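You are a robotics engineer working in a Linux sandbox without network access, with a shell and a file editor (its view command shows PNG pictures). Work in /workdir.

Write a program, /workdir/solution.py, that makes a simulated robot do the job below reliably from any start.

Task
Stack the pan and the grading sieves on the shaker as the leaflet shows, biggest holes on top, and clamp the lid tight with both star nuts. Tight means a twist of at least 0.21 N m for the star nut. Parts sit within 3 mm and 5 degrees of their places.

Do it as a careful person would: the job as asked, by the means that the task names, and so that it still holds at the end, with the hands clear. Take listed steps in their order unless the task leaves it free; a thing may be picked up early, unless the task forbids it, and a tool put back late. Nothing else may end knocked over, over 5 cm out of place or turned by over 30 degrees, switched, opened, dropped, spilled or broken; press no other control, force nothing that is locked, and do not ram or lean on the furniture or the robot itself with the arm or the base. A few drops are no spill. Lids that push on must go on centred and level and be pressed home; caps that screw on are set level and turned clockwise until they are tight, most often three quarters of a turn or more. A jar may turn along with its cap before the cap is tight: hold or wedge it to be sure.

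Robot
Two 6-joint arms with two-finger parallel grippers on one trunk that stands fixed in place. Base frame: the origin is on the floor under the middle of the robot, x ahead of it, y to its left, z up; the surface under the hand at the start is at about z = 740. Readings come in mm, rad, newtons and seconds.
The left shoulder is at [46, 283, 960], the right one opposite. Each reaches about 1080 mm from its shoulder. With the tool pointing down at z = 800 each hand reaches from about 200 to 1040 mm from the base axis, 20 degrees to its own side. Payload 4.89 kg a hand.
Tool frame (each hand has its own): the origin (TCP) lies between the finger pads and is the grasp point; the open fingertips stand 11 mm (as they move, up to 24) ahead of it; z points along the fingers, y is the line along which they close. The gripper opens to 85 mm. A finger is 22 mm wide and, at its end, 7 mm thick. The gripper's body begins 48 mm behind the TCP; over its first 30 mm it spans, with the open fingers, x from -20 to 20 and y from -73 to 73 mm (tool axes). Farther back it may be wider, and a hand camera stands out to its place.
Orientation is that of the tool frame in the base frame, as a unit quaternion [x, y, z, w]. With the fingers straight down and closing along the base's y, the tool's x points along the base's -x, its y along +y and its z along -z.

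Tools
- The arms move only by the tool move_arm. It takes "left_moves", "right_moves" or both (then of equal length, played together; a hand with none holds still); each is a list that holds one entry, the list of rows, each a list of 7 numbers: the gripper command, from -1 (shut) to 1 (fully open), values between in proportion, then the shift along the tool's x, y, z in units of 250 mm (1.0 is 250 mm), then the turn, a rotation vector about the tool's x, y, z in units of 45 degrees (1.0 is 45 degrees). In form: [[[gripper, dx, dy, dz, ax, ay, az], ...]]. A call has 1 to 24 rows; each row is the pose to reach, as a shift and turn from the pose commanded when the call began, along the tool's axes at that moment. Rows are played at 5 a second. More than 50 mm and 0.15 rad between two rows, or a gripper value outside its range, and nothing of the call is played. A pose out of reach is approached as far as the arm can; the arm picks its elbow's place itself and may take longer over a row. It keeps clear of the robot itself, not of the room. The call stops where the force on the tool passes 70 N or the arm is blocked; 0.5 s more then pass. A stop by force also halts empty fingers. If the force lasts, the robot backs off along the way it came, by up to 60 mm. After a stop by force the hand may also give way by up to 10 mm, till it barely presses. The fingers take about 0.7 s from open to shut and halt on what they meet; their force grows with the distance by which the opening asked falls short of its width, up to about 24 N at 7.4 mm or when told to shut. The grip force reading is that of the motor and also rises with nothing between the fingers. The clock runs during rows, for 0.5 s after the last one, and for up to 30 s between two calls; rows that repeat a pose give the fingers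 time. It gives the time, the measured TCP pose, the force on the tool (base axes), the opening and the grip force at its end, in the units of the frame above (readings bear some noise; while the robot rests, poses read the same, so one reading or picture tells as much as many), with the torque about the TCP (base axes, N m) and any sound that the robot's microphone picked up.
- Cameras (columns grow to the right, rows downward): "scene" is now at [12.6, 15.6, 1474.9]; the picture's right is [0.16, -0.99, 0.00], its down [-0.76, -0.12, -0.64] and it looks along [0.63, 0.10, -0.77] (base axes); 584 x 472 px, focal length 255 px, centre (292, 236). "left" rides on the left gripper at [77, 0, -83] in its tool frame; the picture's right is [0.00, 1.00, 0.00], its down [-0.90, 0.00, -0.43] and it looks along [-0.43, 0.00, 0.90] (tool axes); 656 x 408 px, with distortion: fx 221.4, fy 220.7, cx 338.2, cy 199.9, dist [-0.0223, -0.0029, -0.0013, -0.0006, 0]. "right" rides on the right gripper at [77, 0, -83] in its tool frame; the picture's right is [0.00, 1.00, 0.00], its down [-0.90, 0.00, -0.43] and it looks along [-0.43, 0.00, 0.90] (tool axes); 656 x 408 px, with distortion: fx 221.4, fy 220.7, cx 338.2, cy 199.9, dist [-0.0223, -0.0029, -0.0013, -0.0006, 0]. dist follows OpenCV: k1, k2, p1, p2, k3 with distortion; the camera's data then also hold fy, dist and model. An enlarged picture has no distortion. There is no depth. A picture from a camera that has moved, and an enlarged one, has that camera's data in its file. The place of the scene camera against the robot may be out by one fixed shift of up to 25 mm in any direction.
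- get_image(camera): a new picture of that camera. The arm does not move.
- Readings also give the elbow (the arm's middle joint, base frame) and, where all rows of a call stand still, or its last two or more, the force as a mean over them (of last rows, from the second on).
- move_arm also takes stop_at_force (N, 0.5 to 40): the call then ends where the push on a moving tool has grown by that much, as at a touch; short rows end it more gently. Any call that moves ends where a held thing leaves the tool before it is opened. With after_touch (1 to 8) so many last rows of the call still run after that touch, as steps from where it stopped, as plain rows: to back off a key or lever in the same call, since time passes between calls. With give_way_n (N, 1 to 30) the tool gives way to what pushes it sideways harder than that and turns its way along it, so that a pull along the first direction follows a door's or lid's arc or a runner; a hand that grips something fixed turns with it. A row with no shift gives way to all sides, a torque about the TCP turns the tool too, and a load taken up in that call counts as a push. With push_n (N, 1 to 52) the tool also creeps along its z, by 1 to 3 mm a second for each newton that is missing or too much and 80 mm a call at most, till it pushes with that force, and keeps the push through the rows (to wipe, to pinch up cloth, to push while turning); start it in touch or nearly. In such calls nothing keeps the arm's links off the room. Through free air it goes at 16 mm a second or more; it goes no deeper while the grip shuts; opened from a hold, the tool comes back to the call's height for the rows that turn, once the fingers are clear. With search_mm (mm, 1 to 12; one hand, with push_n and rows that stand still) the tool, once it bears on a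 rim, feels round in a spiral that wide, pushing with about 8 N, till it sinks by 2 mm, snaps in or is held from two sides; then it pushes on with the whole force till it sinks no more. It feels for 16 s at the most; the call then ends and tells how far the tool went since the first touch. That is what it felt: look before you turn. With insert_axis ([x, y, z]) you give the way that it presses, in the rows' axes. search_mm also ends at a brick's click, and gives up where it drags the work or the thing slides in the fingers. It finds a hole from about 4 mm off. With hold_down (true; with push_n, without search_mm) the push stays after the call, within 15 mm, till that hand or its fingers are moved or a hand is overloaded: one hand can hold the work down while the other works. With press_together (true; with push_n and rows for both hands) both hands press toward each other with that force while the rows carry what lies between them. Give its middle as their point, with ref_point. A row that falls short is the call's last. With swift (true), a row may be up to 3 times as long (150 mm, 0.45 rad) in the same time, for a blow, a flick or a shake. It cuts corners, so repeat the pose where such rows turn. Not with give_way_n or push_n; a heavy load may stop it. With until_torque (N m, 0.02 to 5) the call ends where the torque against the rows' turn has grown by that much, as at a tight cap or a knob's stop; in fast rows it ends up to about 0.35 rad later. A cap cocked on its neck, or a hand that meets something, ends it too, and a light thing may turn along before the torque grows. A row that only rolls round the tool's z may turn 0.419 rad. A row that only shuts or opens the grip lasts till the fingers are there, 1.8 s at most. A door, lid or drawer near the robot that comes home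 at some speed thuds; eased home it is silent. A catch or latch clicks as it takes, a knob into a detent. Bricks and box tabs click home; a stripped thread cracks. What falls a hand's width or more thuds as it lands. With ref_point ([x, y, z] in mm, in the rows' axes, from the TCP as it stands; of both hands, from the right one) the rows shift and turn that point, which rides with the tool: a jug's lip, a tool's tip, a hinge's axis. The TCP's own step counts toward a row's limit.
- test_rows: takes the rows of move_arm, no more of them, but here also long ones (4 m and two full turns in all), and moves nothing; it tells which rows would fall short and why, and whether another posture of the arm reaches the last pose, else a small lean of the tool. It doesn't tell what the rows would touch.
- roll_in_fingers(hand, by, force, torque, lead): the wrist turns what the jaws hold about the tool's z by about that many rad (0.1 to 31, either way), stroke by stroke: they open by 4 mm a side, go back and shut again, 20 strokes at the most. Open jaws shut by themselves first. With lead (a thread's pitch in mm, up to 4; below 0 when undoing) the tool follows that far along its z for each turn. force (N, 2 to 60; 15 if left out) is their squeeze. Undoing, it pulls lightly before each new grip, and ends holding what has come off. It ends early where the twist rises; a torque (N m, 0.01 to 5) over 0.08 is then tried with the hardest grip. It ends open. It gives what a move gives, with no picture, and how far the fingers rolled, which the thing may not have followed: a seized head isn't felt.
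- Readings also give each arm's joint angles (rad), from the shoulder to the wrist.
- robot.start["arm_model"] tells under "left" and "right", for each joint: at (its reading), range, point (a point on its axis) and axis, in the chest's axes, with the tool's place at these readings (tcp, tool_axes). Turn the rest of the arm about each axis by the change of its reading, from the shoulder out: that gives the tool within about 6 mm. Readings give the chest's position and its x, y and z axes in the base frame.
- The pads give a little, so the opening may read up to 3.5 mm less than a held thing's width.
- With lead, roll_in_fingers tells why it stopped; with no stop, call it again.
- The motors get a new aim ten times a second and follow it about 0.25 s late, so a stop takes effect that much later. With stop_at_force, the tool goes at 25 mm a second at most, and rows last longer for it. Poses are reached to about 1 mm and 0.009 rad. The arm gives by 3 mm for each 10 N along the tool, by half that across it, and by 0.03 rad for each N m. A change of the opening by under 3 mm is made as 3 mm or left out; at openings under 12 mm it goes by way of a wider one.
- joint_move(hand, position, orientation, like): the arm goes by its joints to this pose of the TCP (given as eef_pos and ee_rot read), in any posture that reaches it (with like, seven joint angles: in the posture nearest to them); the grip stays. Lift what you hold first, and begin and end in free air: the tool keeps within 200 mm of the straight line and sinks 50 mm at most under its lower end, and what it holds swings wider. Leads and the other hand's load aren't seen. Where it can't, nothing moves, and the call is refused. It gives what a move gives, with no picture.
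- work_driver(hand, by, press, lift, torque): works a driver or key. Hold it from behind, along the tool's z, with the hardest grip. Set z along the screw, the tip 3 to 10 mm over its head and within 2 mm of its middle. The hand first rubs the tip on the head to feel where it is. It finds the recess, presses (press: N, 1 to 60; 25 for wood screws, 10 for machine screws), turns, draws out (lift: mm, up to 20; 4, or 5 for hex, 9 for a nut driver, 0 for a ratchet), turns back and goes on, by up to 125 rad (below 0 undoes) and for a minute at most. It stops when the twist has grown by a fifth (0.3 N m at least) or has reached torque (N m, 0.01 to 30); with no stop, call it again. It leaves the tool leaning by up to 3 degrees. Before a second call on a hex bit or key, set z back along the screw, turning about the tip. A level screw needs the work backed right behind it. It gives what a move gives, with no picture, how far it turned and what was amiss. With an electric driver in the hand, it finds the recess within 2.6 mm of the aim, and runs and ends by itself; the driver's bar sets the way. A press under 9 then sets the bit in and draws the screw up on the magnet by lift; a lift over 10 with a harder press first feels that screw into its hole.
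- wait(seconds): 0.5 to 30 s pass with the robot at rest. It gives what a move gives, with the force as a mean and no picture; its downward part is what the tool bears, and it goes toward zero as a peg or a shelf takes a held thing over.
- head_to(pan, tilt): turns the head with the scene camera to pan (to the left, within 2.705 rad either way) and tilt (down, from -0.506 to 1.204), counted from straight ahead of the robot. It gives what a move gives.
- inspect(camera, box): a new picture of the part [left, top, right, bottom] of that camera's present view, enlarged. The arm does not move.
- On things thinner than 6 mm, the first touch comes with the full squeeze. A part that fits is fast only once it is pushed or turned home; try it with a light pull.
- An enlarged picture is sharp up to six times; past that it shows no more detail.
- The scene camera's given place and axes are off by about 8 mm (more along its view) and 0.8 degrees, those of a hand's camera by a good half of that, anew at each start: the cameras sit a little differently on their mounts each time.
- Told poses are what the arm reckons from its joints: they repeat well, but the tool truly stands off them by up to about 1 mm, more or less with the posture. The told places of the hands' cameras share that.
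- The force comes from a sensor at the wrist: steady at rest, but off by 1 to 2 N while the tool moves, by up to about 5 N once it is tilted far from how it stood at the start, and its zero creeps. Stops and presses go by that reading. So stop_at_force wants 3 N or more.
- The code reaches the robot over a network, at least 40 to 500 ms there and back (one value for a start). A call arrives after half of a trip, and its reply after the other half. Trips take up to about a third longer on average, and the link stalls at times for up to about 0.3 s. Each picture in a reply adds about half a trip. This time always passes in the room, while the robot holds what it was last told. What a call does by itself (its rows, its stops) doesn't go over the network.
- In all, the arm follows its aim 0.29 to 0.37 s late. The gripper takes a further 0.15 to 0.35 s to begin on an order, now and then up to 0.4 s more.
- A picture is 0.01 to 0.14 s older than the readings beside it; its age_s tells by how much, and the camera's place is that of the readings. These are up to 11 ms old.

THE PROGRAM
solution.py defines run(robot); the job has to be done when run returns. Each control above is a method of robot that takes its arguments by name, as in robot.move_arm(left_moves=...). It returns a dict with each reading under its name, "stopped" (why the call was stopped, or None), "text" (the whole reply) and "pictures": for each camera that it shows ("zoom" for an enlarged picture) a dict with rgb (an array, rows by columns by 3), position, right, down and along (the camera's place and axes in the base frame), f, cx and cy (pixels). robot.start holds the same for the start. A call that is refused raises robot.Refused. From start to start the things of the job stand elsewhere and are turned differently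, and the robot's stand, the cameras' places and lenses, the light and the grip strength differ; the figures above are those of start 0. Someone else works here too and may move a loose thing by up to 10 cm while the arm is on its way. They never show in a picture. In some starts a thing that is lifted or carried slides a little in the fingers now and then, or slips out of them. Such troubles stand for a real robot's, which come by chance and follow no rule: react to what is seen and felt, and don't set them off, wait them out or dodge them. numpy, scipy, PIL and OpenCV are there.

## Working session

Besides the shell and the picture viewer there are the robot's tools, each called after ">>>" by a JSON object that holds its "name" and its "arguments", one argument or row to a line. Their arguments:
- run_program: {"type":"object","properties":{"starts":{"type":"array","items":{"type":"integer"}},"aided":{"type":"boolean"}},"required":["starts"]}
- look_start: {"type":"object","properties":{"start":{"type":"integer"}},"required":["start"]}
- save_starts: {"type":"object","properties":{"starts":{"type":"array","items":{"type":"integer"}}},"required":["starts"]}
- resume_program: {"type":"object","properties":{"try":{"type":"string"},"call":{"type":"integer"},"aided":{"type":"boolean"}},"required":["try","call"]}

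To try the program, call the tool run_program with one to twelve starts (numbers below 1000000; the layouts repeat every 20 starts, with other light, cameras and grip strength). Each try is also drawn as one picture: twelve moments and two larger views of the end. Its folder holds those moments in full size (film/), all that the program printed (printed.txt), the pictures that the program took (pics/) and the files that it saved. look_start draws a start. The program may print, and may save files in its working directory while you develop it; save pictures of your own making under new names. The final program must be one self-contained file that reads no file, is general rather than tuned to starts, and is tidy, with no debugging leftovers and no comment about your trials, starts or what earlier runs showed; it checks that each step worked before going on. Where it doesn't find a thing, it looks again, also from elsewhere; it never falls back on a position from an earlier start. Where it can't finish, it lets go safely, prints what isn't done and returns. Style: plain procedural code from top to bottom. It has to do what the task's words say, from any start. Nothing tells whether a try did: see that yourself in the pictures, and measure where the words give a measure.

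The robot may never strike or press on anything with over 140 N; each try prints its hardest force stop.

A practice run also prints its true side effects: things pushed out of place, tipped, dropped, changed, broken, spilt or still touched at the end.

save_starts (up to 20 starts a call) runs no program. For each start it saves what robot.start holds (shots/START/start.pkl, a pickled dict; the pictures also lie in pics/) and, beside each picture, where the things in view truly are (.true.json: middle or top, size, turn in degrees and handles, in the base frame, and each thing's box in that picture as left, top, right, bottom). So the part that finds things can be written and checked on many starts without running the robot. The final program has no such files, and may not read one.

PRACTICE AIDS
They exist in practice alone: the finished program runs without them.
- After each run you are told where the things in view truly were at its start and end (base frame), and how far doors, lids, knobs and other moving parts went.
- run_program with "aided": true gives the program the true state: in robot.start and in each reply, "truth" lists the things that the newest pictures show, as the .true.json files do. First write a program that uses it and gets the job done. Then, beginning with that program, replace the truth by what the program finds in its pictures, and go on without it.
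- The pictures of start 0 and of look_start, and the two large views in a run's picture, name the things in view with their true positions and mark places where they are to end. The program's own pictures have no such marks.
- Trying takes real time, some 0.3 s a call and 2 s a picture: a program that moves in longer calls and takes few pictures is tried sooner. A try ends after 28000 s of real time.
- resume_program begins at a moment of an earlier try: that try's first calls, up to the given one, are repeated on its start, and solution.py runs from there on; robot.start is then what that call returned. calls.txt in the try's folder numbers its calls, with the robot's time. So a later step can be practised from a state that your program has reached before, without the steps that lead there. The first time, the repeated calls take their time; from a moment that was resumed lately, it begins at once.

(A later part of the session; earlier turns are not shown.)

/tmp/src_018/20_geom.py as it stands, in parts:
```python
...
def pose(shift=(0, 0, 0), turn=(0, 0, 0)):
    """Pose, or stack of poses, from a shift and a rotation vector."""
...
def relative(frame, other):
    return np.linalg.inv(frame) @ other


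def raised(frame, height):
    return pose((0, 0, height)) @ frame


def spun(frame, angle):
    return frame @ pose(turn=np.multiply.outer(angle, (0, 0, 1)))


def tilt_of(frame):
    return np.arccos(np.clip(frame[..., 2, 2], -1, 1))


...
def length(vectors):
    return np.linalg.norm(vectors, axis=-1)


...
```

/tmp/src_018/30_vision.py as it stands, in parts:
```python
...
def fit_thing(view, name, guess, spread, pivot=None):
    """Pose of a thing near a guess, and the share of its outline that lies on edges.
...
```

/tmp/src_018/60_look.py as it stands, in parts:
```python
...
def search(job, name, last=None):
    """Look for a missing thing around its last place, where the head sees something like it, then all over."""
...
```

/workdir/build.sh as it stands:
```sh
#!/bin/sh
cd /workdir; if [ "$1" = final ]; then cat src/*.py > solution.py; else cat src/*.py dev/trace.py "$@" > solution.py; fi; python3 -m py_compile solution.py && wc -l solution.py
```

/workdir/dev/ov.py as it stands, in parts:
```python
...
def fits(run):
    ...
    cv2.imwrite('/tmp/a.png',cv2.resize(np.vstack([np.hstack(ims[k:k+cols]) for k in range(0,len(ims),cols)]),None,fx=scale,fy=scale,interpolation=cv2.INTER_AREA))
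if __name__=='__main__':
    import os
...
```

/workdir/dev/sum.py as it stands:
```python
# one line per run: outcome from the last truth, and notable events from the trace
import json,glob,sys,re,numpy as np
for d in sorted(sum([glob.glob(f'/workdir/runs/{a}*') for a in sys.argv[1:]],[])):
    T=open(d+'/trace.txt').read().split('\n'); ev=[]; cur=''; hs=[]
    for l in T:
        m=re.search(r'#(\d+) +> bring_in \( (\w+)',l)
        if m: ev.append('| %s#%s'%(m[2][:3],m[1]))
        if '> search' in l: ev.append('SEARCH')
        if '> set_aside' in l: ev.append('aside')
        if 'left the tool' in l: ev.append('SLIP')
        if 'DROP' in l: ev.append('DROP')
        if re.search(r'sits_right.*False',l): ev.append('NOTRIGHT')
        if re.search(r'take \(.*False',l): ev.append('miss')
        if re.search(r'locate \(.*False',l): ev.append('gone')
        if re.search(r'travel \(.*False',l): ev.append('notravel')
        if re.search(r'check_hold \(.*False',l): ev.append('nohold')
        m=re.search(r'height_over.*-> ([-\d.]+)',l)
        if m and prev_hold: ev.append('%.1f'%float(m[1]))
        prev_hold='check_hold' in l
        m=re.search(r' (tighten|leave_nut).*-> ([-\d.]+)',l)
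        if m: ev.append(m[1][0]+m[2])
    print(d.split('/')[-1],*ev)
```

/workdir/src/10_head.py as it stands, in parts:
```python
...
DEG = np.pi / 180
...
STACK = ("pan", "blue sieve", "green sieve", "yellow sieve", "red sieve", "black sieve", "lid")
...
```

```bash
cd /workdir && python3 dev/sum.py 019; grep -v "assign\|guesses\|turn_nut" runs/019_start18/trace.txt | grep "best_grasp\|take\|aside\|locate.*True\|fit_lying.*0\.[6-9][0-9])" | cut -c1-190 | head -40
```

```text
019_start18 | fir#0 SEARCH gone SEARCH aside | fir#25 aside | fir#37 4.5 4.8 5.2 6.3 0.6 l0.13 | sec#96 SEARCH gone gone gone SEARCH gone SEARCH gone SEARCH aside | sec#145 aside | sec#157 0.3 t0.33 l0.68 t0.32 l-0.43 t0.37 l0.22
 437.9 #7   locate ( right first nut) -> True  cpu 4.5
 437.9 #7  best_grasp ( first nut) -> (134.78 right <[ 495.5 -615.   766.8] y163.6 t45.0>)  
 448.6 #13   fit_lying (first nut) -> (<[ 534.5 -421.6  759.9] y-18.3 t0.3> 0.91)  cpu 4.8
 448.6 #13   locate ( right first nut) -> True  cpu 9.8
 448.6 #13  best_grasp ( first nut) -> (361.04 right <[ 525.  -427.7  766.1] y-148.1 t45.0>)  
 461.0 #16  fit_lying (first nut) -> (<[ 534.7 -419.7  759.9] y-18.3 t0.4> 0.99)  cpu 4.5
 461.0 #16  locate ( right first nut) -> True  cpu 4.6
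 461.0 #16  best_grasp ( first nut) -> (354.49 right <[ 525.5 -426.2  766.1] y-145.2 t45.0>)  
 473.3 #20  take ( right first nut <[ 525.5 -426.2  766.1] y-145.2 t45.0>) -> True z 836.0 F [-1.6, 0.4, -2.2] T -0.18 w 31.1 19.9 
 473.3 #20   > set_aside ( right)
 484.3 #25   set_aside ( right) -> None  
 484.3 #25  best_grasp ( first nut) -> (131.66 right <[ 572.6 -145.8  765.7] y-90.2 t45.0>)  
 487.9 #28  fit_lying (first nut) -> (<[ 573.  -118.9  755.6] y-89.2 t89.5> 0.74) TRUE [573.0, -131.0] [735.0, 777.0] y0.0 t90 cpu 5.0
 487.9 #28  locate ( right first nut) -> True  cpu 5.1
 487.9 #28  best_grasp ( first nut) -> (119.24 right <[ 572.8 -143.7  766.8] y-90.4 t45.0>)  
 500.8 #32  take ( right first nut <[ 572.8 -143.7  766.8] y-90.4 t45.0>) -> True z 836.9 F [-2.1, -0.3, -1.0] T -0.26 w 30.8 19.8 
 500.8 #32   > set_aside ( right)
 511.1 #37   set_aside ( right) -> None  
 511.1 #37  best_grasp ( first nut) -> (13.92 right <[ 572.2 -134.5  766.6] y-91.1 t0.5>)  
 513.5 #40  fit_lying (first nut) -> (<[ 573.3 -133.7  739.1] y27.6 t1.3> 0.97) TRUE [573.0, -134.0] [740.0, 760.0] y-33.0 t0 cpu 3.5
 513.5 #40  locate ( right first nut) -> True  cpu 3.6
 513.5 #40  best_grasp ( first nut) -> (7.16 right <[ 573.3 -133.1  766.1] y-92.4 t1.3>)  
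 524.9 #44  take ( right first nut <[ 573.3 -133.1  766.1] y-92.4 t1.3>) -> True z 835.8 F [-1.9, -1.0, -0.3] T 0.0 w 30.4 19.6 
 663.8 #108   fit_lying (second nut) -> (<[630.   88.6 755.5] y-114.7 t89.9> 0.87) TRUE [632.0, 78.0] [734.0, 776.0] y5.0 t90 cpu 3.5
 663.8 #108   locate ( left second nut) -> True  cpu 3.8
 663.8 #108  best_grasp ( second nut) -> (311.56 left <[620.   74.1 766.7] y5.2 t45.0>)  
 689.4 #117   fit_lying (second nut) -> (<[631.6  91.3 755.6] y-115.5 t89.3> 0.79) TRUE [632.0, 78.0] [734.0, 776.0] y5.0 t90 cpu 4.3
 689.4 #117   locate ( right second nut) -> True  cpu 4.7
 689.4 #117  best_grasp ( second nut) -> (337.68 right <[629.9  77.6 771.2] y5.8 t11.2>)  
 711.8 #124   fit_lying (second nut) -> (<[631.8  91.3 755.9] y-115.0 t88.5> 0.71) TRUE [632.0, 78.0] [734.0, 776.0] y5.0 t90 cpu 4.4
 711.8 #124   locate ( right second nut) -> True  cpu 4.7
 711.8 #124  best_grasp ( second nut) -> (344.05 right <[627.   77.3 770.4] y5.6 t22.5>)  
 729.6 #130   fit_lying (second nut) -> (<[631.5  91.2 755.6] y-115.6 t89.4> 0.76) TRUE [632.0, 78.0] [734.0, 776.0] y5.0 t90 cpu 4.3
 729.6 #130   locate ( right second nut) -> True  cpu 4.7
 729.6 #130  best_grasp ( second nut) -> (346.77 left <[621.6  76.7 766.8] y-174.2 t45.0>)  
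 745.1 #135  fit_lying (second nut) -> (<[630.   88.9 755.8] y-106.6 t88.9> 0.78) TRUE [632.0, 78.0] [734.0, 776.0] y5.0 t90 cpu 4.1
 745.1 #135  locate ( left second nut) -> True  cpu 4.2
 745.1 #135  best_grasp ( second nut) -> (297.74 left <[620.   74.3 766.8] y-174.5 t45.0>)  
 757.2 #139  take ( left second nut <[620.   74.3 766.8] y-174.5 t45.0>) -> True z 836.2 F [-1.0, 0.0, -1.9] T -0.01 w 20.3 20.4 
 757.2 #139   > set_aside ( left)
```

```bash
cd /workdir && ./build.sh && rm -rf /tmp/src_020 && cp -r src /tmp/src_020
```

```text
1571 solution.py
```

>>> {"name": "run_program", "arguments": {
  "starts": [40,41,42,43,44,45,46,47,48,49,50,51],
  "aided": true
}}

```text
start 40: the program ran to its end; ended at 752 s after 346 calls; force stops 0; side effects: none; picture: runs/020_start40/film.png
truly, at the start (base frame, mm): catch pan middle [524.0, -284.0, 757.0], turned 66.0 degrees; grading sieve middle [818.0, 119.0, 757.0], turned 83.0 degrees; grading sieve middle [563.0, -63.0, 757.0], turned 108.0 degrees; grading sieve middle [378.0, 386.0, 757.0], turned 173.0 degrees; grading sieve middle [732.0, -218.0, 757.0], turned 21.0 degrees; grading sieve middle [506.0, 179.0, 757.0], turned 75.0 degrees; clamp lid middle [723.0, 331.0, 760.0], turned -17.0 degrees; star nut middle [809.0, -45.0, 750.0], turned -9.0 degrees; star nut middle [827.0, 9.0, 750.0], turned -97.0 degrees
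truly, at the end (base frame, mm): catch pan middle [670.0, 89.0, 801.0], turned 112.0 degrees; grading sieve middle [670.0, 89.0, 829.0], turned -22.0 degrees; grading sieve middle [670.0, 89.0, 857.0], turned 137.0 degrees; grading sieve middle [670.0, 89.0, 885.0], turned 118.0 degrees; grading sieve middle [670.0, 90.0, 913.0], turned 68.0 degrees; grading sieve middle [670.0, 90.0, 941.0], turned 61.0 degrees; clamp lid middle [670.0, 91.0, 973.0], turned -90.0 degrees; star nut middle [670.0, 20.0, 980.0], turned -1.0 degrees; star nut middle [670.0, 160.0, 980.0], turned 158.0 degrees
The first nut holds 0.36 N m.
The second nut holds 0.34 N m.
real 1599 s, cpu 49 s

start 41: the program ran to its end; ended at 634 s after 281 calls; force stops 0; side effects: none; picture: runs/020_start41/film.png
truly, at the start (base frame, mm): catch pan middle [709.0, -103.0, 757.0], turned 56.0 degrees; grading sieve middle [785.0, 357.0, 757.0], turned -167.0 degrees; grading sieve middle [538.0, -91.0, 757.0], turned -29.0 degrees; grading sieve middle [646.0, 518.0, 757.0], turned 19.0 degrees; grading sieve middle [879.0, -147.0, 757.0], turned 140.0 degrees; grading sieve middle [516.0, 304.0, 757.0], turned -124.0 degrees; clamp lid middle [806.0, 544.0, 760.0], turned -75.0 degrees; star nut middle [856.0, 261.0, 750.0], turned -108.0 degrees; star nut middle [856.0, 131.0, 750.0], turned -47.0 degrees
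truly, at the end (base frame, mm): catch pan middle [720.0, 140.0, 801.0], turned 88.0 degrees; grading sieve middle [719.0, 140.0, 829.0], turned -153.0 degrees; grading sieve middle [720.0, 141.0, 857.0], turned -1.0 degrees; grading sieve middle [720.0, 140.0, 885.0], turned -42.0 degrees; grading sieve middle [720.0, 140.0, 913.0], turned 156.0 degrees; grading sieve middle [720.0, 140.0, 941.0], turned -155.0 degrees; clamp lid middle [719.0, 140.0, 973.0], turned -90.0 degrees; star nut middle [720.0, 210.0, 980.0], turned -131.0 degrees; star nut middle [720.0, 70.0, 980.0], turned 30.0 degrees
The first nut holds 0.32 N m.
The second nut holds 0.46 N m.
real 1063 s, cpu 46 s

start 42: the program ran to its end; ended at 560 s after 288 calls; force stops 0; side effects: none; picture: runs/020_start42/film.png
truly, at the start (base frame, mm): catch pan middle [606.0, -312.0, 757.0], turned -173.0 degrees; grading sieve middle [902.0, 135.0, 757.0], turned -131.0 degrees; grading sieve middle [816.0, -169.0, 757.0], turned 73.0 degrees; grading sieve middle [614.0, 317.0, 757.0], turned -155.0 degrees; grading sieve middle [897.0, -331.0, 757.0], turned 74.0 degrees; grading sieve middle [580.0, 174.0, 757.0], turned 174.0 degrees; clamp lid middle [839.0, 456.0, 760.0], turned -140.0 degrees; star nut middle [764.0, 225.0, 750.0], turned 123.0 degrees; star nut middle [609.0, 81.0, 750.0], turned 85.0 degrees
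truly, at the end (base frame, mm): catch pan middle [770.0, 40.0, 801.0], turned -135.0 degrees; grading sieve middle [770.0, 39.0, 829.0], turned -69.0 degrees; grading sieve middle [770.0, 39.0, 857.0], turned 70.0 degrees; grading sieve middle [770.0, 39.0, 885.0], turned -170.0 degrees; grading sieve middle [770.0, 39.0, 913.0], turned 134.0 degrees; grading sieve middle [770.0, 39.0, 941.0], turned 143.0 degrees; clamp lid middle [770.0, 39.0, 973.0], turned -90.0 degrees; star nut middle [770.0, 110.0, 980.0], turned 137.0 degrees; star nut middle [770.0, -30.0, 980.0], turned 42.0 degrees
The first nut holds 0.38 N m.
The second nut holds 0.47 N m.
real 989 s, cpu 44 s

start 43: the program ran to its end; ended at 706 s after 326 calls; force stops 0; side effects: none; picture: runs/020_start43/film.png
truly, at the start (base frame, mm): catch pan middle [587.0, -323.0, 757.0], turned -89.0 degrees; grading sieve middle [1015.0, -21.0, 757.0], turned -124.0 degrees; grading sieve middle [689.0, -167.0, 757.0], turned -34.0 degrees; grading sieve middle [720.0, 391.0, 757.0], turned -2.0 degrees; grading sieve middle [916.0, -414.0, 757.0], turned 73.0 degrees; grading sieve middle [734.0, 245.0, 757.0], turned -125.0 degrees; clamp lid middle [926.0, 381.0, 760.0], turned -14.0 degrees; star nut middle [896.0, -109.0, 750.0], turned 75.0 degrees; star nut middle [828.0, -206.0, 750.0], turned 143.0 degrees
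truly, at the end (base frame, mm): catch pan middle [820.0, 40.0, 801.0], turned -28.0 degrees; grading sieve middle [821.0, 39.0, 829.0], turned -109.0 degrees; grading sieve middle [821.0, 40.0, 857.0], turned -3.0 degrees; grading sieve middle [821.0, 40.0, 885.0], turned 13.0 degrees; grading sieve middle [820.0, 39.0, 913.0], turned 76.0 degrees; grading sieve middle [820.0, 40.0, 941.0], turned -153.0 degrees; clamp lid middle [821.0, 40.0, 973.0], turned -90.0 degrees; star nut middle [820.0, -30.0, 980.0], turned 70.0 degrees; star nut middle [820.0, 110.0, 980.0], turned 129.0 degrees
The first nut holds 0.34 N m.
The second nut holds 0.57 N m.
real 1176 s, cpu 52 s

start 44: the program ran to its end; ended at 677 s after 298 calls; force stops 0; side effects: none; picture: runs/020_start44/film.png
truly, at the start (base frame, mm): catch pan middle [608.0, -362.0, 757.0], turned -168.0 degrees; grading sieve middle [727.0, 261.0, 757.0], turned -25.0 degrees; grading sieve middle [588.0, -109.0, 757.0], turned 162.0 degrees; grading sieve middle [466.0, 397.0, 757.0], turned -127.0 degrees; grading sieve middle [888.0, -29.0, 757.0], turned 119.0 degrees; grading sieve middle [519.0, 132.0, 757.0], turned 95.0 degrees; clamp lid middle [751.0, 411.0, 760.0], turned -8.0 degrees; star nut middle [525.0, 2.0, 750.0], turned 108.0 degrees; star nut middle [764.0, 70.0, 750.0], turned -119.0 degrees
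truly, at the end (base frame, mm): catch pan middle [671.0, 90.0, 801.0], turned -138.0 degrees; grading sieve middle [671.0, 89.0, 829.0], turned -13.0 degrees; grading sieve middle [671.0, 90.0, 857.0], turned -174.0 degrees; grading sieve middle [670.0, 90.0, 885.0], turned -173.0 degrees; grading sieve middle [670.0, 90.0, 913.0], turned 147.0 degrees; grading sieve middle [670.0, 90.0, 941.0], turned 77.0 degrees; clamp lid middle [670.0, 90.0, 973.0], turned -90.0 degrees; star nut middle [670.0, 20.0, 980.0], turned 71.0 degrees; star nut middle [670.0, 160.0, 980.0], turned -175.0 degrees
The first nut holds 0.36 N m.
The second nut holds 0.38 N m.
real 1110 s, cpu 50 s

start 45: the program ran to its end; ended at 542 s after 279 calls; force stops 0; side effects: none; picture: runs/020_start45/film.png
truly, at the start (base frame, mm): catch pan middle [523.0, -321.0, 757.0], turned 167.0 degrees; grading sieve middle [819.0, 61.0, 757.0], turned 155.0 degrees; grading sieve middle [479.0, -36.0, 757.0], turned -147.0 degrees; grading sieve middle [413.0, 343.0, 757.0], turned 166.0 degrees; grading sieve middle [682.0, -398.0, 757.0], turned -10.0 degrees; grading sieve middle [514.0, 183.0, 757.0], turned -71.0 degrees; clamp lid middle [704.0, 369.0, 760.0], turned 18.0 degrees; star nut middle [746.0, -121.0, 750.0], turned 139.0 degrees; star nut middle [817.0, -68.0, 750.0], turned 54.0 degrees
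truly, at the end (base frame, mm): catch pan middle [670.0, 40.0, 801.0], turned -148.0 degrees; grading sieve middle [670.0, 40.0, 829.0], turned -146.0 degrees; grading sieve middle [670.0, 40.0, 857.0], turned -132.0 degrees; grading sieve middle [670.0, 40.0, 885.0], turned 122.0 degrees; grading sieve middle [670.0, 40.0, 913.0], turned 50.0 degrees; grading sieve middle [671.0, 41.0, 941.0], turned -72.0 degrees; clamp lid middle [671.0, 41.0, 973.0], turned 90.0 degrees; star nut middle [670.0, 110.0, 980.0], turned 88.0 degrees; star nut middle [670.0, -30.0, 980.0], turned 96.0 degrees
The first nut holds 0.44 N m.
The second nut holds 0.48 N m.
real 955 s, cpu 46 s

start 46: the program ran to its end; ended at 1061 s after 509 calls; force stops 0; side effects: none; picture: runs/020_start46/film.png
truly, at the start (base frame, mm): catch pan middle [480.0, -463.0, 757.0], turned -91.0 degrees; grading sieve middle [472.0, -63.0, 757.0], turned 77.0 degrees; grading sieve middle [494.0, -209.0, 757.0], turned -161.0 degrees; grading sieve middle [631.0, 327.0, 757.0], turned 174.0 degrees; grading sieve middle [802.0, -396.0, 757.0], turned 67.0 degrees; grading sieve middle [508.0, 84.0, 757.0], turned -82.0 degrees; clamp lid middle [772.0, 171.0, 760.0], turned 79.0 degrees; star nut middle [797.0, -277.0, 750.0], turned -1.0 degrees; star nut middle [625.0, -309.0, 750.0], turned 128.0 degrees
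truly, at the end (base frame, mm): catch pan middle [670.0, -60.0, 801.0], turned -147.0 degrees; grading sieve middle [670.0, -60.0, 829.0], turned 135.0 degrees; grading sieve middle [670.0, -60.0, 857.0], turned -79.0 degrees; grading sieve middle [669.0, -60.0, 885.0], turned -90.0 degrees; grading sieve middle [669.0, -61.0, 913.0], turned 66.0 degrees; grading sieve middle [669.0, -61.0, 941.0], turned -79.0 degrees; clamp lid middle [669.0, -61.0, 973.0], turned 90.0 degrees; star nut middle [670.0, -130.0, 980.0], turned 56.0 degrees; star nut middle [670.0, 10.0, 980.0], turned 52.0 degrees
The first nut holds 0.37 N m.
The second nut holds 0.34 N m.
real 1769 s, cpu 97 s

start 47: the program ran to its end; ended at 623 s after 314 calls; force stops 0; side effects: none; picture: runs/020_start47/film.png
truly, at the start (base frame, mm): catch pan middle [550.0, -326.0, 757.0], turned -99.0 degrees; grading sieve middle [778.0, 208.0, 757.0], turned 83.0 degrees; grading sieve middle [568.0, -181.0, 757.0], turned -62.0 degrees; grading sieve middle [435.0, 418.0, 757.0], turned 42.0 degrees; grading sieve middle [784.0, -323.0, 757.0], turned -169.0 degrees; grading sieve middle [478.0, 6.0, 757.0], turned -4.0 degrees; clamp lid middle [591.0, 242.0, 760.0], turned 102.0 degrees; star nut middle [797.0, 50.0, 750.0], turned -107.0 degrees; star nut middle [779.0, -168.0, 750.0], turned -54.0 degrees
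truly, at the end (base frame, mm): catch pan middle [670.0, 40.0, 801.0], turned -54.0 degrees; grading sieve middle [670.0, 41.0, 829.0], turned 112.0 degrees; grading sieve middle [670.0, 41.0, 857.0], turned -33.0 degrees; grading sieve middle [670.0, 41.0, 885.0], turned -20.0 degrees; grading sieve middle [671.0, 41.0, 913.0], turned 176.0 degrees; grading sieve middle [670.0, 41.0, 941.0], turned -20.0 degrees; clamp lid middle [670.0, 40.0, 973.0], turned 90.0 degrees; star nut middle [670.0, 110.0, 980.0], turned -156.0 degrees; star nut middle [670.0, -30.0, 980.0], turned -64.0 degrees
The first nut holds 0.45 N m.
The second nut holds 0.41 N m.
real 1054 s, cpu 51 s

start 48: the program ran to its end; ended at 671 s after 293 calls; force stops 0; side effects: none; picture: runs/020_start48/film.png
truly, at the start (base frame, mm): catch pan middle [564.0, -285.0, 757.0], turned 121.0 degrees; grading sieve middle [685.0, 283.0, 757.0], turned -144.0 degrees; grading sieve middle [724.0, -115.0, 757.0], turned 100.0 degrees; grading sieve middle [485.0, 481.0, 757.0], turned -18.0 degrees; grading sieve middle [818.0, -272.0, 757.0], turned -145.0 degrees; grading sieve middle [505.0, 267.0, 757.0], turned -140.0 degrees; clamp lid middle [761.0, 445.0, 760.0], turned -17.0 degrees; star nut middle [861.0, 37.0, 750.0], turned 147.0 degrees; star nut middle [776.0, 0.0, 750.0], turned 1.0 degrees
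truly, at the end (base frame, mm): catch pan middle [670.0, 89.0, 801.0], turned -178.0 degrees; grading sieve middle [670.0, 89.0, 829.0], turned -157.0 degrees; grading sieve middle [670.0, 90.0, 857.0], turned 100.0 degrees; grading sieve middle [670.0, 90.0, 885.0], turned -63.0 degrees; grading sieve middle [670.0, 89.0, 913.0], turned -144.0 degrees; grading sieve middle [670.0, 90.0, 941.0], turned -170.0 degrees; clamp lid middle [670.0, 90.0, 973.0], turned -90.0 degrees; star nut middle [670.0, 20.0, 980.0], turned 112.0 degrees; star nut middle [670.0, 160.0, 980.0], turned -96.0 degrees
The first nut holds 0.35 N m.
The second nut holds 0.35 N m.
real 1104 s, cpu 46 s

start 49: the program ran to its end; ended at 635 s after 312 calls; force stops 0; side effects: none; picture: runs/020_start49/film.png
truly, at the start (base frame, mm): catch pan middle [622.0, -273.0, 757.0], turned 179.0 degrees; grading sieve middle [958.0, 105.0, 757.0], turned 13.0 degrees; grading sieve middle [655.0, -129.0, 757.0], turned -51.0 degrees; grading sieve middle [581.0, 470.0, 757.0], turned -62.0 degrees; grading sieve middle [963.0, -153.0, 757.0], turned -3.0 degrees; grading sieve middle [634.0, 281.0, 757.0], turned -148.0 degrees; clamp lid middle [834.0, 439.0, 760.0], turned 4.0 degrees; star nut middle [820.0, -57.0, 750.0], turned 166.0 degrees; star nut middle [764.0, -174.0, 750.0], turned 69.0 degrees
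truly, at the end (base frame, mm): catch pan middle [770.0, 140.0, 801.0], turned -120.0 degrees; grading sieve middle [770.0, 140.0, 829.0], turned 26.0 degrees; grading sieve middle [770.0, 141.0, 857.0], turned -6.0 degrees; grading sieve middle [770.0, 140.0, 885.0], turned -99.0 degrees; grading sieve middle [770.0, 140.0, 913.0], turned -3.0 degrees; grading sieve middle [770.0, 140.0, 941.0], turned -164.0 degrees; clamp lid middle [770.0, 140.0, 973.0], turned 90.0 degrees; star nut middle [770.0, 70.0, 980.0], turned -142.0 degrees; star nut middle [770.0, 210.0, 980.0], turned 83.0 degrees
The first nut holds 0.42 N m.
The second nut holds 0.40 N m.
real 1076 s, cpu 48 s

start 50: the program ran to its end; ended at 635 s after 306 calls; force stops 0; side effects: none; picture: runs/020_start50/film.png
truly, at the start (base frame, mm): catch pan middle [502.0, -252.0, 757.0], turned 15.0 degrees; grading sieve middle [862.0, -77.0, 757.0], turned -142.0 degrees; grading sieve middle [482.0, -1.0, 757.0], turned 102.0 degrees; grading sieve middle [561.0, 388.0, 757.0], turned 28.0 degrees; grading sieve middle [909.0, -254.0, 757.0], turned 114.0 degrees; grading sieve middle [576.0, 155.0, 757.0], turned 74.0 degrees; clamp lid middle [867.0, 391.0, 760.0], turned -3.0 degrees; star nut middle [718.0, -77.0, 750.0], turned 145.0 degrees; star nut middle [630.0, -176.0, 750.0], turned 52.0 degrees
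truly, at the end (base frame, mm): catch pan middle [770.0, 90.0, 801.0], turned 76.0 degrees; grading sieve middle [770.0, 90.0, 829.0], turned -112.0 degrees; grading sieve middle [770.0, 90.0, 857.0], turned 133.0 degrees; grading sieve middle [770.0, 90.0, 885.0], turned 57.0 degrees; grading sieve middle [770.0, 90.0, 913.0], turned 130.0 degrees; grading sieve middle [770.0, 89.0, 941.0], turned 59.0 degrees; clamp lid middle [771.0, 90.0, 973.0], turned -90.0 degrees; star nut middle [770.0, 160.0, 980.0], turned 56.0 degrees; star nut middle [770.0, 20.0, 980.0], turned 62.0 degrees
The first nut holds 0.33 N m.
The second nut holds 0.36 N m.
real 1090 s, cpu 51 s

start 51: the program ran to its end; ended at 647 s after 316 calls; force stops 0; side effects: none; picture: runs/020_start51/film.png
truly, at the start (base frame, mm): catch pan middle [608.0, -300.0, 757.0], turned -59.0 degrees; grading sieve middle [525.0, 100.0, 757.0], turned -27.0 degrees; grading sieve middle [538.0, -62.0, 757.0], turned 38.0 degrees; grading sieve middle [457.0, 365.0, 757.0], turned -175.0 degrees; grading sieve middle [799.0, -163.0, 757.0], turned -86.0 degrees; grading sieve middle [886.0, 147.0, 757.0], turned 177.0 degrees; clamp lid middle [773.0, 465.0, 760.0], turned 75.0 degrees; star nut middle [865.0, 12.0, 750.0], turned 149.0 degrees; star nut middle [646.0, -154.0, 750.0], turned 175.0 degrees
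truly, at the end (base frame, mm): catch pan middle [720.0, 89.0, 801.0], turned 3.0 degrees; grading sieve middle [720.0, 88.0, 829.0], turned -40.0 degrees; grading sieve middle [719.0, 88.0, 857.0], turned 69.0 degrees; grading sieve middle [719.0, 89.0, 885.0], turned 127.0 degrees; grading sieve middle [719.0, 88.0, 913.0], turned -55.0 degrees; grading sieve middle [720.0, 88.0, 941.0], turned 116.0 degrees; clamp lid middle [721.0, 89.0, 973.0], turned 90.0 degrees; star nut middle [720.0, 20.0, 980.0], turned 108.0 degrees; star nut middle [720.0, 160.0, 980.0], turned 77.0 degrees
The first nut holds 0.45 N m.
The second nut holds 0.35 N m.
real 1250 s, cpu 48 s
```

```bash
cd /workdir && python3 dev/sum.py 020 | sed 's/#[0-9]*//g'
```

```text
020_start40 | pan 1.1 | blu 0.1 | gre 0.5 | yel 0.5 | red SLIP notravel | red 0.4 | bla 0.2 | lid 1.2 | fir 0.8 l1.47 | sec 0.3 t0.35 l0.43 t0.36 l0.98 t0.34 l0.73
020_start41 | pan 1.4 | blu 0.1 | gre 0.4 | yel 0.4 | red 1.4 | bla 1.7 | lid 1.6 | fir 0.3 l1.50 | sec 0.4 t0.39 l1.17 t0.32 l0.93 t0.46 l1.01
020_start42 | pan 0.6 | blu 0.6 | gre 5.9 0.2 | yel 1.1 | red 0.7 | bla 0.5 | lid 0.3 | fir 0.3 l1.12 | sec 0.4 t0.40 l0.61 t0.38 l1.09 t0.47 l0.83
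020_start43 | pan 0.3 | blu 0.6 | gre 0.1 | yel 0.1 | red 0.6 | bla 0.4 | lid 0.7 | fir 5.5 7.0 -0.3 l0.64 | sec aside | sec 2.4 6.0 5.2 5.9 5.5 0.2 t0.39 l0.12 t0.34 l0.61 t0.57 l0.17
020_start44 aside | pan 0.9 | blu 0.8 | gre 0.6 | yel 1.0 | red 0.6 | bla 0.2 | lid 0.8 | fir 5.6 0.3 l1.00 | sec 0.2 t0.36 l0.20 t0.36 l1.19 t0.38 l0.13
020_start45 | pan 0.7 | blu 0.2 | gre 0.7 | yel 0.2 | red 0.2 | bla -0.3 | lid 0.9 | fir 0.2 l1.15 | sec 0.3 t0.37 l0.60 t0.44 l0.30 t0.48 l0.64
020_start46 | pan 0.8 | blu 0.3 | gre 0.2 | yel 0.0 | red 9.9 12.1 11.4 10.8 11.2 11.3 aside NOTRIGHT aside NOTRIGHT aside NOTRIGHT aside NOTRIGHT aside | pan 0.6 NOTRIGHT aside | pan 0.7 | blu 0.3 | gre 0.3 | yel 0.0 | red 0.2 | bla 0.8 | lid 3.4 23.8 1.0 | fir 0.0 l0.92 | sec -0.1 t0.41 l0.19 t0.37 l0.86 t0.34 l-0.03
020_start47 | pan 3.8 4.5 3.7 4.6 0.1 | blu 0.3 | gre 0.3 | yel 0.2 | red -0.0 | bla -0.8 | lid 0.6 | fir 0.6 l0.95 | sec 4.7 5.0 6.1 -0.6 t0.43 l-0.12 t0.45 l1.13 t0.41 l0.01
020_start48 | pan 3.0 5.6 1.3 | blu 0.8 | gre 1.2 | yel 0.9 | red 0.9 | bla 1.4 | lid 1.4 | fir 0.9 l1.25 | sec 0.3 t0.32 l0.39 t0.35 l0.70 t0.35 l0.21
020_start49 | pan 0.6 | blu 0.6 | gre 0.7 | yel SLIP notravel | yel 0.1 | red -0.2 | bla 0.4 | lid 1.3 | fir 0.1 l1.59 | sec 5.7 5.9 6.3 0.3 t0.40 l0.13 t0.42 l0.65 t0.40 l0.10
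020_start50 | pan miss SLIP | pan 0.3 | blu -0.2 | gre 0.1 | yel -0.0 | red 0.6 | bla 0.7 | lid 0.6 | fir 0.4 l0.60 | sec 0.3 t0.39 l0.44 t0.33 l0.97 t0.36 l0.17
020_start51 | pan 1.7 | blu 0.9 | gre 1.1 | yel 1.0 | red 0.8 | bla 1.4 | lid 21.3 -0.2 | fir 1.0 l1.90 | sec -0.4 t0.33 l-0.29 t0.45 l1.38 t0.35 l-0.48
```

```bash
cd /workdir && python3 dev/sum.py 020_start46 | tr '|' '\n' | cut -c1-12 | tr '\n' ' '; cat > dev/st.py <<'E'
import json,sys,re,numpy as np
d='/workdir/runs/'+sys.argv[1]; L=[json.loads(l) for l in open(d+'/log.jsonl')]
sh=np.array(re.findall(r'shaker <\[ *([-\d.]+) +([-\d.]+)',open(d+'/trace.txt').read())[0],float).round(-1)
for a in sys.argv[2:]:
  a,b=map(int,a.split('-'))
  for n in range(a,b+1):
    e=L[n]; r=e['r']; kw=e['kw']; s=''
    if e['name']=='move_arm':
        h='left' if 'left_moves' in kw else 'right'; s='%s %s %s F%s w%s %s'%(r['time_s'],h[0],(np.array(r[h+'_eef_pos'])-[*sh,0]).round(1).tolist(),r[h+'_ft_force'],r[h+'_width'],'STOP' if r['stopped'] else '')
    print(n,s or e['name'][:4],*['(%d,%d,%d t%d)'%(*(t['centre'][:2]-sh),t['centre'][2],t['tilt']) for t in r.get('truth',[]) if np.abs(t['centre'][:2]-sh).max()<30 and 'tilt' in t])
E
echo; python3 dev/st.py 020_start46 95-124
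```

```text
020_start46   pan#33 0.8   blu#50 0.3   gre#67 0.2   yel#84 0.0   red#102 9.9  pan#218 0.6  pan#253 0.7  blu#270 0.3  gre#288 0.3  yel#305 0.0  red#322 0.2  bla#339 0.8  lid#356 3.4  fir#387 0.0  sec#431 -0. 
95 180.6 l [-48.1, 11.9, 931.4] F[-0.1, 0.3, -1.5] w3.6  (1,-1,801 t0) (1,-1,829 t0) (0,-1,857 t0) (0,-1,913 t0)
96 insp (1,-1,801 t0) (1,-1,829 t0) (0,-1,857 t0) (0,-1,913 t0)
97 183.5 l [-48.2, 12.5, 914.7] F[-0.5, -0.1, -0.7] w3.6  (1,-1,801 t0) (1,-1,829 t0) (0,-1,857 t0) (0,0,896 t1)
98 186.9 l [-47.1, 12.5, 903.4] F[-0.2, 0.1, -0.1] w3.6 STOP (1,-1,801 t0) (1,-1,829 t0) (0,0,857 t0) (1,0,886 t0)
99 insp (1,-1,801 t0) (1,-1,829 t0) (0,0,857 t0) (1,0,886 t0)
100 189.6 l [-47.1, 12.5, 903.4] F[0.3, -0.4, -0.3] w22.0  (1,-1,801 t0) (1,-1,829 t0) (0,0,857 t0) (1,0,885 t0)
101 191.1 l [-47.3, 12.4, 948.2] F[-0.4, -0.2, -0.2] w22.0  (1,-1,801 t0) (1,-1,829 t0) (0,0,857 t0) (1,0,885 t0)
102 insp (1,-1,801 t0) (1,-1,829 t0) (0,0,857 t0) (1,0,885 t0)
103 196.0 l [-280.4, 539.8, 1059.7] F[0.6, -0.7, -0.3] w22.0  (1,-1,801 t0) (1,-1,829 t0) (0,0,857 t0) (1,0,885 t0)
104 199.3 r [90.2, -319.2, 843.6] F[0.0, -0.5, -0.1] w25.9  (1,-1,801 t0) (1,-1,829 t0) (0,0,857 t0) (1,0,885 t0)
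105 get_ (1,-1,801 t0) (1,-1,829 t0) (0,0,857 t0) (1,0,885 t0)
106 insp (1,-1,801 t0) (1,-1,829 t0) (0,0,857 t0) (1,0,885 t0)
107 202.5 r [87.5, -310.6, 804.0] F[-0.2, -0.2, -0.1] w25.9  (1,-1,801 t0) (1,-1,829 t0) (0,0,857 t0) (1,0,885 t0)
108 205.0 r [87.7, -310.5, 774.6] F[0.0, -0.6, 0.2] w25.9  (1,-1,801 t0) (1,-1,829 t0) (0,0,857 t0) (1,0,885 t0)
109 207.5 r [87.6, -310.6, 774.6] F[0.4, -0.4, 0.0] w4.0  (1,-1,801 t0) (1,-1,829 t0) (0,0,857 t0) (1,0,885 t0)
110 209.6 r [87.8, -310.3, 844.4] F[-0.1, -0.5, -1.4] w4.0  (1,-1,801 t0) (1,-1,829 t0) (0,0,857 t0) (1,0,885 t0)
111 213.3 r [-174.5, 12.0, 958.4] F[0.1, -0.1, -1.5] w4.0  (1,-1,801 t0) (1,-1,829 t0) (0,0,857 t0) (1,0,885 t0)
112 insp (1,-1,801 t0) (1,-1,829 t0) (0,0,857 t0) (1,0,885 t0)
113 216.5 r [-48.3, 12.6, 959.0] F[-0.5, -0.3, -1.3] w4.0  (1,-1,801 t0) (1,-1,829 t0) (0,0,857 t0) (1,0,885 t0) (0,0,941 t1)
114 insp (1,-1,801 t0) (1,-1,829 t0) (0,0,857 t0) (1,0,885 t0) (0,0,941 t1)
115 219.4 r [-48.6, 12.4, 941.6] F[-0.3, -0.3, -0.6] w4.0  (1,-1,801 t0) (1,-1,829 t0) (0,0,857 t0) (1,0,885 t0) (0,0,924 t0)
116 222.7 r [-48.8, 14.8, 936.1] F[-2.5, 3.7, 7.3] w4.0 STOP (25,6,809 t8) (21,4,836 t8) (22,-2,868 t16) (14,0,895 t16) (0,3,924 t4)
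117 insp (25,6,809 t8) (21,4,836 t8) (22,-2,868 t16) (14,0,895 t16) (0,3,924 t4)
118 225.0 r [-48.7, 14.7, 936.1] F[-2.5, 3.8, 7.3] w4.0  (25,6,809 t8) (21,4,836 t8) (22,-2,868 t16) (14,0,895 t16) (0,3,924 t4)
119 226.6 r [-47.0, 10.3, 939.3] F[-2.6, 1.3, 9.7] w4.0  (25,6,809 t9) (20,4,836 t9) (22,-3,869 t14) (15,-3,896 t14) (2,-1,925 t1)
120 228.0 r [-47.1, 9.4, 940.4] F[-0.1, 0.2, 2.0] w4.0 STOP (25,6,809 t10) (20,4,836 t10) (20,-4,869 t13) (14,-4,896 t13) (1,-2,926 t1)
121 insp (25,6,809 t9) (20,4,836 t9) (20,-3,869 t13) (14,-3,896 t13) (2,-2,926 t1)
122 230.3 r [-46.7, 9.5, 940.2] F[-1.0, 1.7, 5.6] w4.0  (25,6,809 t9) (20,4,836 t9) (20,-3,869 t13) (14,-4,896 t13) (2,-2,926 t1)
123 231.8 r [-49.5, 10.5, 938.4] F[0.9, 0.1, 6.8] w4.0  (24,6,809 t10) (20,4,836 t10) (19,-3,869 t15) (12,-3,896 t15) (-1,-1,925 t1)
124 233.2 r [-49.7, 10.4, 939.2] F[0.7, 0.0, 2.4] w4.0 STOP (24,6,809 t10) (20,4,836 t10) (19,-3,869 t14) (12,-3,896 t14) (-1,-1,925 t1)
```

```bash
cd /workdir && python3 dev/st.py 020_start46 228-240;  awk -F'#' '{split($2,a," "); if (a[1]>=229 && a[1]<=240) print}' runs/020_start46/trace.txt | cut -c8-170 | head -14;  python3 dev/st.py 020_start46 368-382 | sed 's/(.*829 t[0-9]*)//'
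```

```text
228 insp
229 452.9 l [-47.6, 12.1, 848.1] F[-0.4, -0.1, -1.5] w4.0  (1,0,830 t0)
230 insp (1,0,830 t0)
231 455.8 l [-48.0, 11.2, 828.9] F[-0.2, 0.2, -0.9] w4.0  (0,-1,811 t0)
232 459.6 l [-48.1, 12.2, 819.2] F[0.1, -0.3, 0.1] w4.0 STOP (0,0,802 t0)
233 insp (0,0,802 t0)
234 462.3 l [-48.1, 12.2, 819.3] F[-0.1, 0.2, -0.1] w22.0  (0,0,801 t0)
235 463.8 l [-47.9, 12.2, 863.8] F[-0.4, 0.0, -0.2] w22.0  (0,0,801 t0)
236 insp (0,0,801 t0)
237 469.7 l [-3.7, 3.0, 987.4] F[-0.5, 0.5, -0.9] w29.9  (0,0,801 t0)
238 insp (0,0,801 t0)
239 475.2 l [-41.8, 1.6, 982.6] F[0.0, 0.1, 0.0] w29.9  (0,0,801 t0)
240 insp (0,0,801 t0)
#230  fit_thing (pan) -> (<[671.2 -60.5 812.5] y29.9 t0.1> 0.78) TRUE [671.0, -60.0] [813.0, 848.0] y-153.0 t0 
#230  check_hold ( left) -> True <[ -0.4 -50.   35.5] y45.0 t0.5> 
#232  ! stopped stopped in row 12 (left hand): the force on the tool changed by as much as was asked; the 
#233  fit_thing (pan) -> (<[671.  -60.4 783.9] y29.9 t0.6> 0.84) TRUE [670.0, -60.0] [784.0, 819.0] y-153.0 t0 
#233  check_hold ( left) -> True <[ -0.5 -50.1  35.5] y45.0 t0.4> 
#233  height_over ( left <[670.5 -60.1 783.5] y30.0 t0.0>) -> 0.60  
#233 bring_in ( pan) -> (left <[670.5 -60.1 783.5] y30.0 t0.0>)  cpu 2.2
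#236 fit_thing (pan) -> (<[666.4 -63.7 787.9] y30.2 t4.5> 0.51) TRUE [670.0, -60.0] [784.0, 818.0] y-153.0 t0 
#236 fit_thing (pan) -> (<[667.  -63.2 784.8] y29.8 t8.7> 0.42) TRUE [670.0, -60.0] [784.0, 818.0] y-153.0 t0 
#237 travel ( left <[666.2 -56.9 987.3] y-38.2 t10.0> 30) -> True  
#238 fit_thing (pan) -> (<[670.6 -59.9 785.4] y30.2 t2.1> 0.67) TRUE [670.0, -60.0] [784.0, 818.0] y-153.0 t0 
#238 fit_thing (pan) -> (<[670.6 -60.  785.3] y30.2 t1.9> 0.65) TRUE [670.0, -60.0] [784.0, 818.0] y-153.0 t0 
#239 travel ( left <[628.5 -58.2 982.2] y-138.2 t10.0> 30) -> True  
#240 fit_thing (pan) -> (<[671.3 -59.1 786.5] y30.2 t1.4> 0.63) TRUE [670.0, -60.0] [784.0, 818.0] y-153.0 t0 
368 714.8 l [-123.1, -1.8, 1025.0] F[-0.3, -0.2, -1.9] w28.1   (0,0,857 t0) (1,0,885 t0) (0,0,913 t0) (0,0,941 t0)
369 insp  (0,0,857 t0) (1,0,885 t0) (0,0,913 t0) (0,0,941 t0)
370 717.9 l [0.7, -0.7, 1024.4] F[0.1, 0.2, -1.9] w28.1   (0,0,857 t0) (1,0,885 t0) (0,0,913 t0) (0,0,941 t0) (1,0,1011 t0)
371 insp  (0,0,857 t0) (1,0,885 t0) (0,0,913 t0) (0,0,941 t0) (1,0,1011 t0)
372 720.5 l [0.6, -0.6, 1014.0] F[0.4, -0.3, -1.4] w28.1   (0,0,857 t0) (1,0,885 t0) (0,0,913 t0) (0,0,941 t0) (1,0,1000 t0)
373 724.2 l [1.0, -0.5, 997.7] F[0.2, -0.3, -1.7] w28.1   (0,0,857 t0) (1,0,885 t0) (0,0,913 t0) (0,0,941 t0) (1,0,984 t0)
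374 726.9 l [1.0, -1.4, 990.1] F[0.5, -0.2, -1.7] w28.1 STOP  (0,0,857 t0) (1,0,885 t0) (0,0,913 t0) (0,0,941 t0) (1,-1,977 t0)
375 insp  (0,0,857 t0) (1,0,885 t0) (0,0,913 t0) (0,0,941 t0) (1,-1,977 t0)
376 729.9 l [1.1, -1.1, 1014.4] F[0.3, -0.1, -2.4] w28.1   (0,0,857 t0) (1,0,885 t0) (0,0,913 t0) (0,0,941 t0) (1,-1,1001 t0)
377 731.4 l [1.2, -0.5, 1015.2] F[0.9, -0.4, -2.6] w28.1   (0,0,857 t0) (1,0,885 t0) (0,0,913 t0) (0,0,941 t0) (1,0,1002 t1)
378 733.6 l [1.4, -0.4, 1010.2] F[-0.3, -0.5, -1.9] w28.1 STOP  (0,0,857 t0) (1,0,885 t0) (0,0,913 t0) (0,0,941 t0) (1,0,997 t1)
379 insp  (0,0,857 t0) (1,0,885 t0) (0,0,913 t0) (0,0,941 t0) (1,0,997 t1)
380 735.9 l [1.6, -0.4, 1014.1] F[0.5, -0.2, -2.6] w28.1   (0,0,857 t0) (1,0,885 t0) (0,0,913 t0) (0,0,941 t0) (1,0,1000 t1)
381 737.3 l [-0.6, -1.1, 1014.6] F[0.8, -0.3, -1.7] w28.1   (0,0,857 t0) (1,0,885 t0) (0,0,913 t0) (0,0,941 t0) (-1,-1,1001 t0)
382 741.0 l [-0.2, -0.2, 998.1] F[0.0, -0.3, -1.5] w28.1   (0,0,857 t0) (1,0,885 t0) (0,0,913 t0) (0,0,941 t0) (0,0,985 t0)
```

```bash
cd /workdir/dev && python3 ov.py 020_start46 233 236 238 240; cat > sits.py <<'E'
# first look of every sits_right: fitted offsets where the truth says that it sat right
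import glob,re,sys,numpy as np
R={}
for d in sorted(sum([glob.glob(f'/workdir/runs/{a}*') for a in sys.argv[1:]],[])):
    T=open(d+'/trace.txt').read().split('\n')
    for i,l in enumerate(T):
        if re.search(r' bring_in .*-> \(\w+ <',l) and 'nut' not in l:
            m=re.search(r'fit_thing \(([a-z ]+)\) -> \(<\[(.*?)\] y\S+ t([\d.]+)> ([\d.]+)\) TRUE \[(.*?)\] \[(.*?)\] y\S+ t(\d+)',T[i+1])
            if m and int(m[7])<1:
                seat=np.array(re.search(r'<\[(.*?)\]',l)[1].split(),float); p=np.array(m[2].split(),float)-seat
                R.setdefault(m[1],[]).append((np.hypot(*p[:2]),p[2],float(m[3]),float(m[4]),'True' in T[i+2] or 'sits_right' in T[i+3]))
for k,v in R.items():
    v=np.array(v,float); print(k,len(v),'first look ok',int(v[:,4].sum()),*[np.percentile(v[:,c],[0,5,50,95,100]).round(2) for c in range(4)])
E
python3 sits.py 016 017 018 020
```

```text
pan 50 first look ok 49 [0.1  0.18 0.5  1.22 5.46] [-0.5   0.14  0.9   1.5   4.4 ] [0.2  0.3  0.6  0.85 4.5 ] [0.51 0.72 0.8  0.85 0.86]
blue sieve 46 first look ok 46 [0.1  0.22 0.64 0.94 1.79] [0.3  0.5  0.95 1.47 1.8 ] [0.1 0.2 0.3 0.5 0.8] [0.71 0.76 0.82 0.84 0.85]
green sieve 43 first look ok 43 [0.   0.2  0.5  1.   1.34] [0.2 0.4 0.9 1.3 1.5] [0.2 0.2 0.3 0.5 0.6] [0.78 0.79 0.82 0.85 0.87]
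yellow sieve 42 first look ok 42 [0.1  0.11 0.62 1.3  1.5 ] [0.5 0.7 1.1 1.6 1.7] [0.  0.1 0.2 0.4 0.4] [0.78 0.81 0.83 0.85 0.86]
red sieve 41 first look ok 41 [0.1  0.2  0.51 1.1  1.3 ] [-0.3  0.   1.   1.6  1.6] [0.1 0.2 0.3 0.5 0.6] [0.63 0.71 0.82 0.85 0.86]
black sieve 41 first look ok 40 [0.   0.2  0.5  1.28 1.58] [-0.4 -0.1  1.1  1.9  2.9] [0.1 0.1 0.3 0.6 0.8] [0.49 0.59 0.78 0.83 0.84]
lid 41 first look ok 41 [0.1  0.1  0.41 1.2  1.27] [-0.3 -0.1  0.8  1.4  2.1] [0.  0.1 0.6 1.  1.9] [0.67 0.68 0.75 0.81 0.82]
```

View /tmp/a.png

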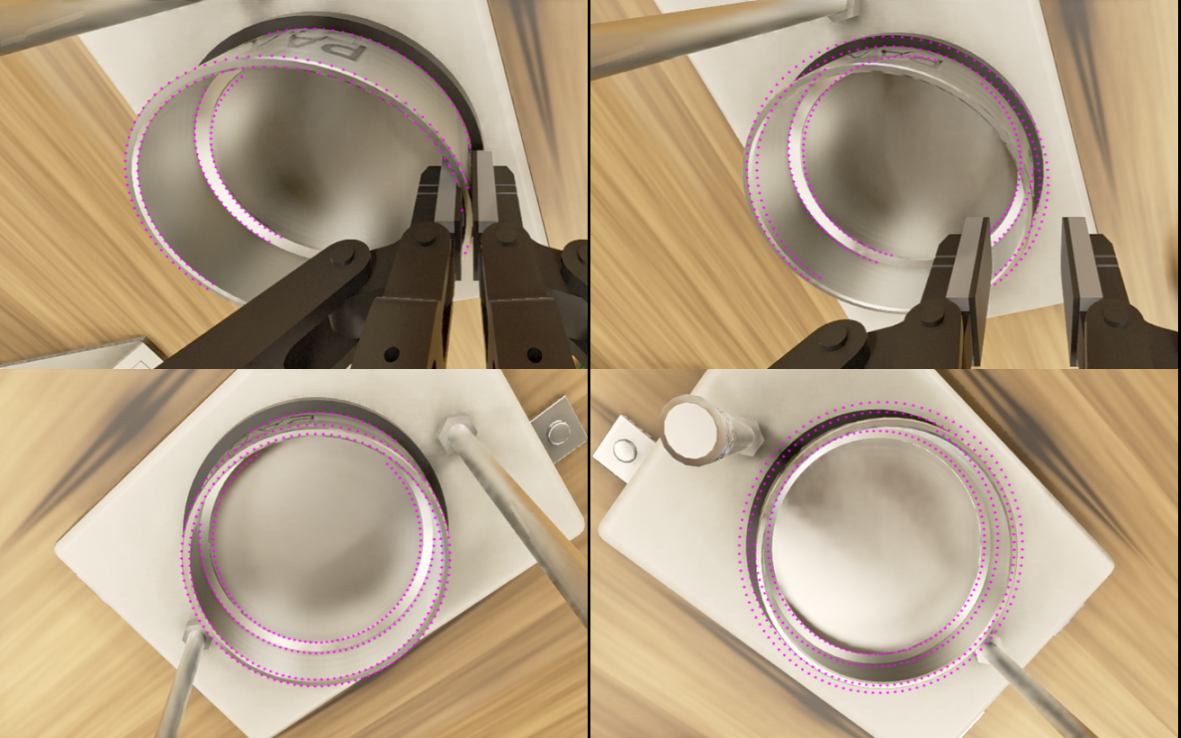

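```bash
cd /workdir/dev && cat > evalsits.py <<'E'
from ov import *
import re
from multiprocessing import Pool
def one(d):
    run=d.split('/')[-1]; T=open(d+'/trace.txt').read(); out=[]
    S={m[1]:spun(pose(np.array(m[2].split(),float)),float(m[3])*DEG) for m in re.finditer(r'calibrate \( (\w+)\) -> .*?shaker <\[(.*?)\] y([-\d.]+)',T)}
    L=[json.loads(l) for l in open(d+'/log.jsonl')]; seen=set()
    for n,v,a,r in fits(run):
        if len(a)==3 and tuple(a[2])==(1.5,1.5,2.5,0.04,0.04,0.04) and n not in seen:
            seen.add(n); name=a[0]; seat=spun(raised(S[L[n]['kw']['camera']],28*STACK.index(name)),np.pi/2)
            m=re.search(r'#%d +fit_thing.*TRUE \[(.*?)\] \[(.*?)\] y\S+ t(\d+)'%n,T)
            if not m: continue
            f,q=fit_thing(v,name,raised(seat,1),(0.8,0.8,1,0.01,0.01,0.02)); o=relative(seat,f)
            out.append((run,n,name,int(m[3]),m[2],round(q,2),round(length(o[:2,3]),1),round(o[2,3],1),round(tilt_of(o)/DEG,1),round(r[1],2)))
    return out
if __name__=='__main__':
    R=sum(Pool(8).map(one,sorted(sum([glob.glob(f'/workdir/runs/{a}*') for a in sys.argv[1:]],[]))),[])
    print(len(R))
    for r in R:
        if r[3]>0 and r[5]>0.36 or r[3]==0 and (r[5]<0.62 or r[6]>2.2 or abs(r[7])>2.3 or r[8]>1.5): print(*r)
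E
python3 evalsits.py 016 017 018 020
```

```text
395
016_start17 136 black sieve 0 924.0, 958.0 0.61 0.4 -0.0 0.6 0.59
017_start8 120 pan 4 784.0, 825.0 0.8 2.6 4.0 3.6 0.8
017_start8 122 pan 4 784.0, 825.0 0.44 0.6 2.4 1.4 0.63
018_start15 103 pan 4 783.0, 826.0 0.73 2.6 4.2 3.6 0.74
018_start15 105 pan 4 783.0, 826.0 0.53 0.4 2.1 0.9 0.63
018_start16 200 black sieve 0 924.0, 958.0 0.6 1.5 1.3 0.5 0.6
018_start22 86 green sieve 9 835.0, 890.0 0.45 0.7 5.7 1.2 0.8
018_start22 88 green sieve 9 835.0, 890.0 0.47 2.7 5.5 2.9 0.9
018_start4 126 blue sieve 0 812.0, 846.0 0.82 0.8 2.4 0.1 0.81
018_start4 142 blue sieve 0 812.0, 846.0 0.8 0.5 2.5 0.1 0.8
018_start4 159 green sieve 6 836.0, 885.0 0.47 1.5 -0.1 0.8 0.78
018_start4 161 green sieve 6 836.0, 885.0 0.61 4.0 4.4 4.1 0.86
018_start4 163 green sieve 6 836.0, 885.0 0.45 0.5 0.8 0.3 0.67
018_start7 257 black sieve 0 924.0, 958.0 0.47 1.3 3.3 0.6 0.49
020_start46 185 blue sieve 0 818.0, 853.0 0.15 0.5 1.2 0.6 0.18
020_start46 187 blue sieve 0 818.0, 853.0 0.17 1.2 1.0 1.0 0.73
020_start46 202 pan 0 790.0, 825.0 0.2 2.3 -0.6 0.5 0.2
020_start46 204 pan 0 790.0, 825.0 0.2 0.9 3.5 2.3 0.7
020_start46 356 black sieve 0 924.0, 958.0 0.56 0.4 0.9 0.3 0.55
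```

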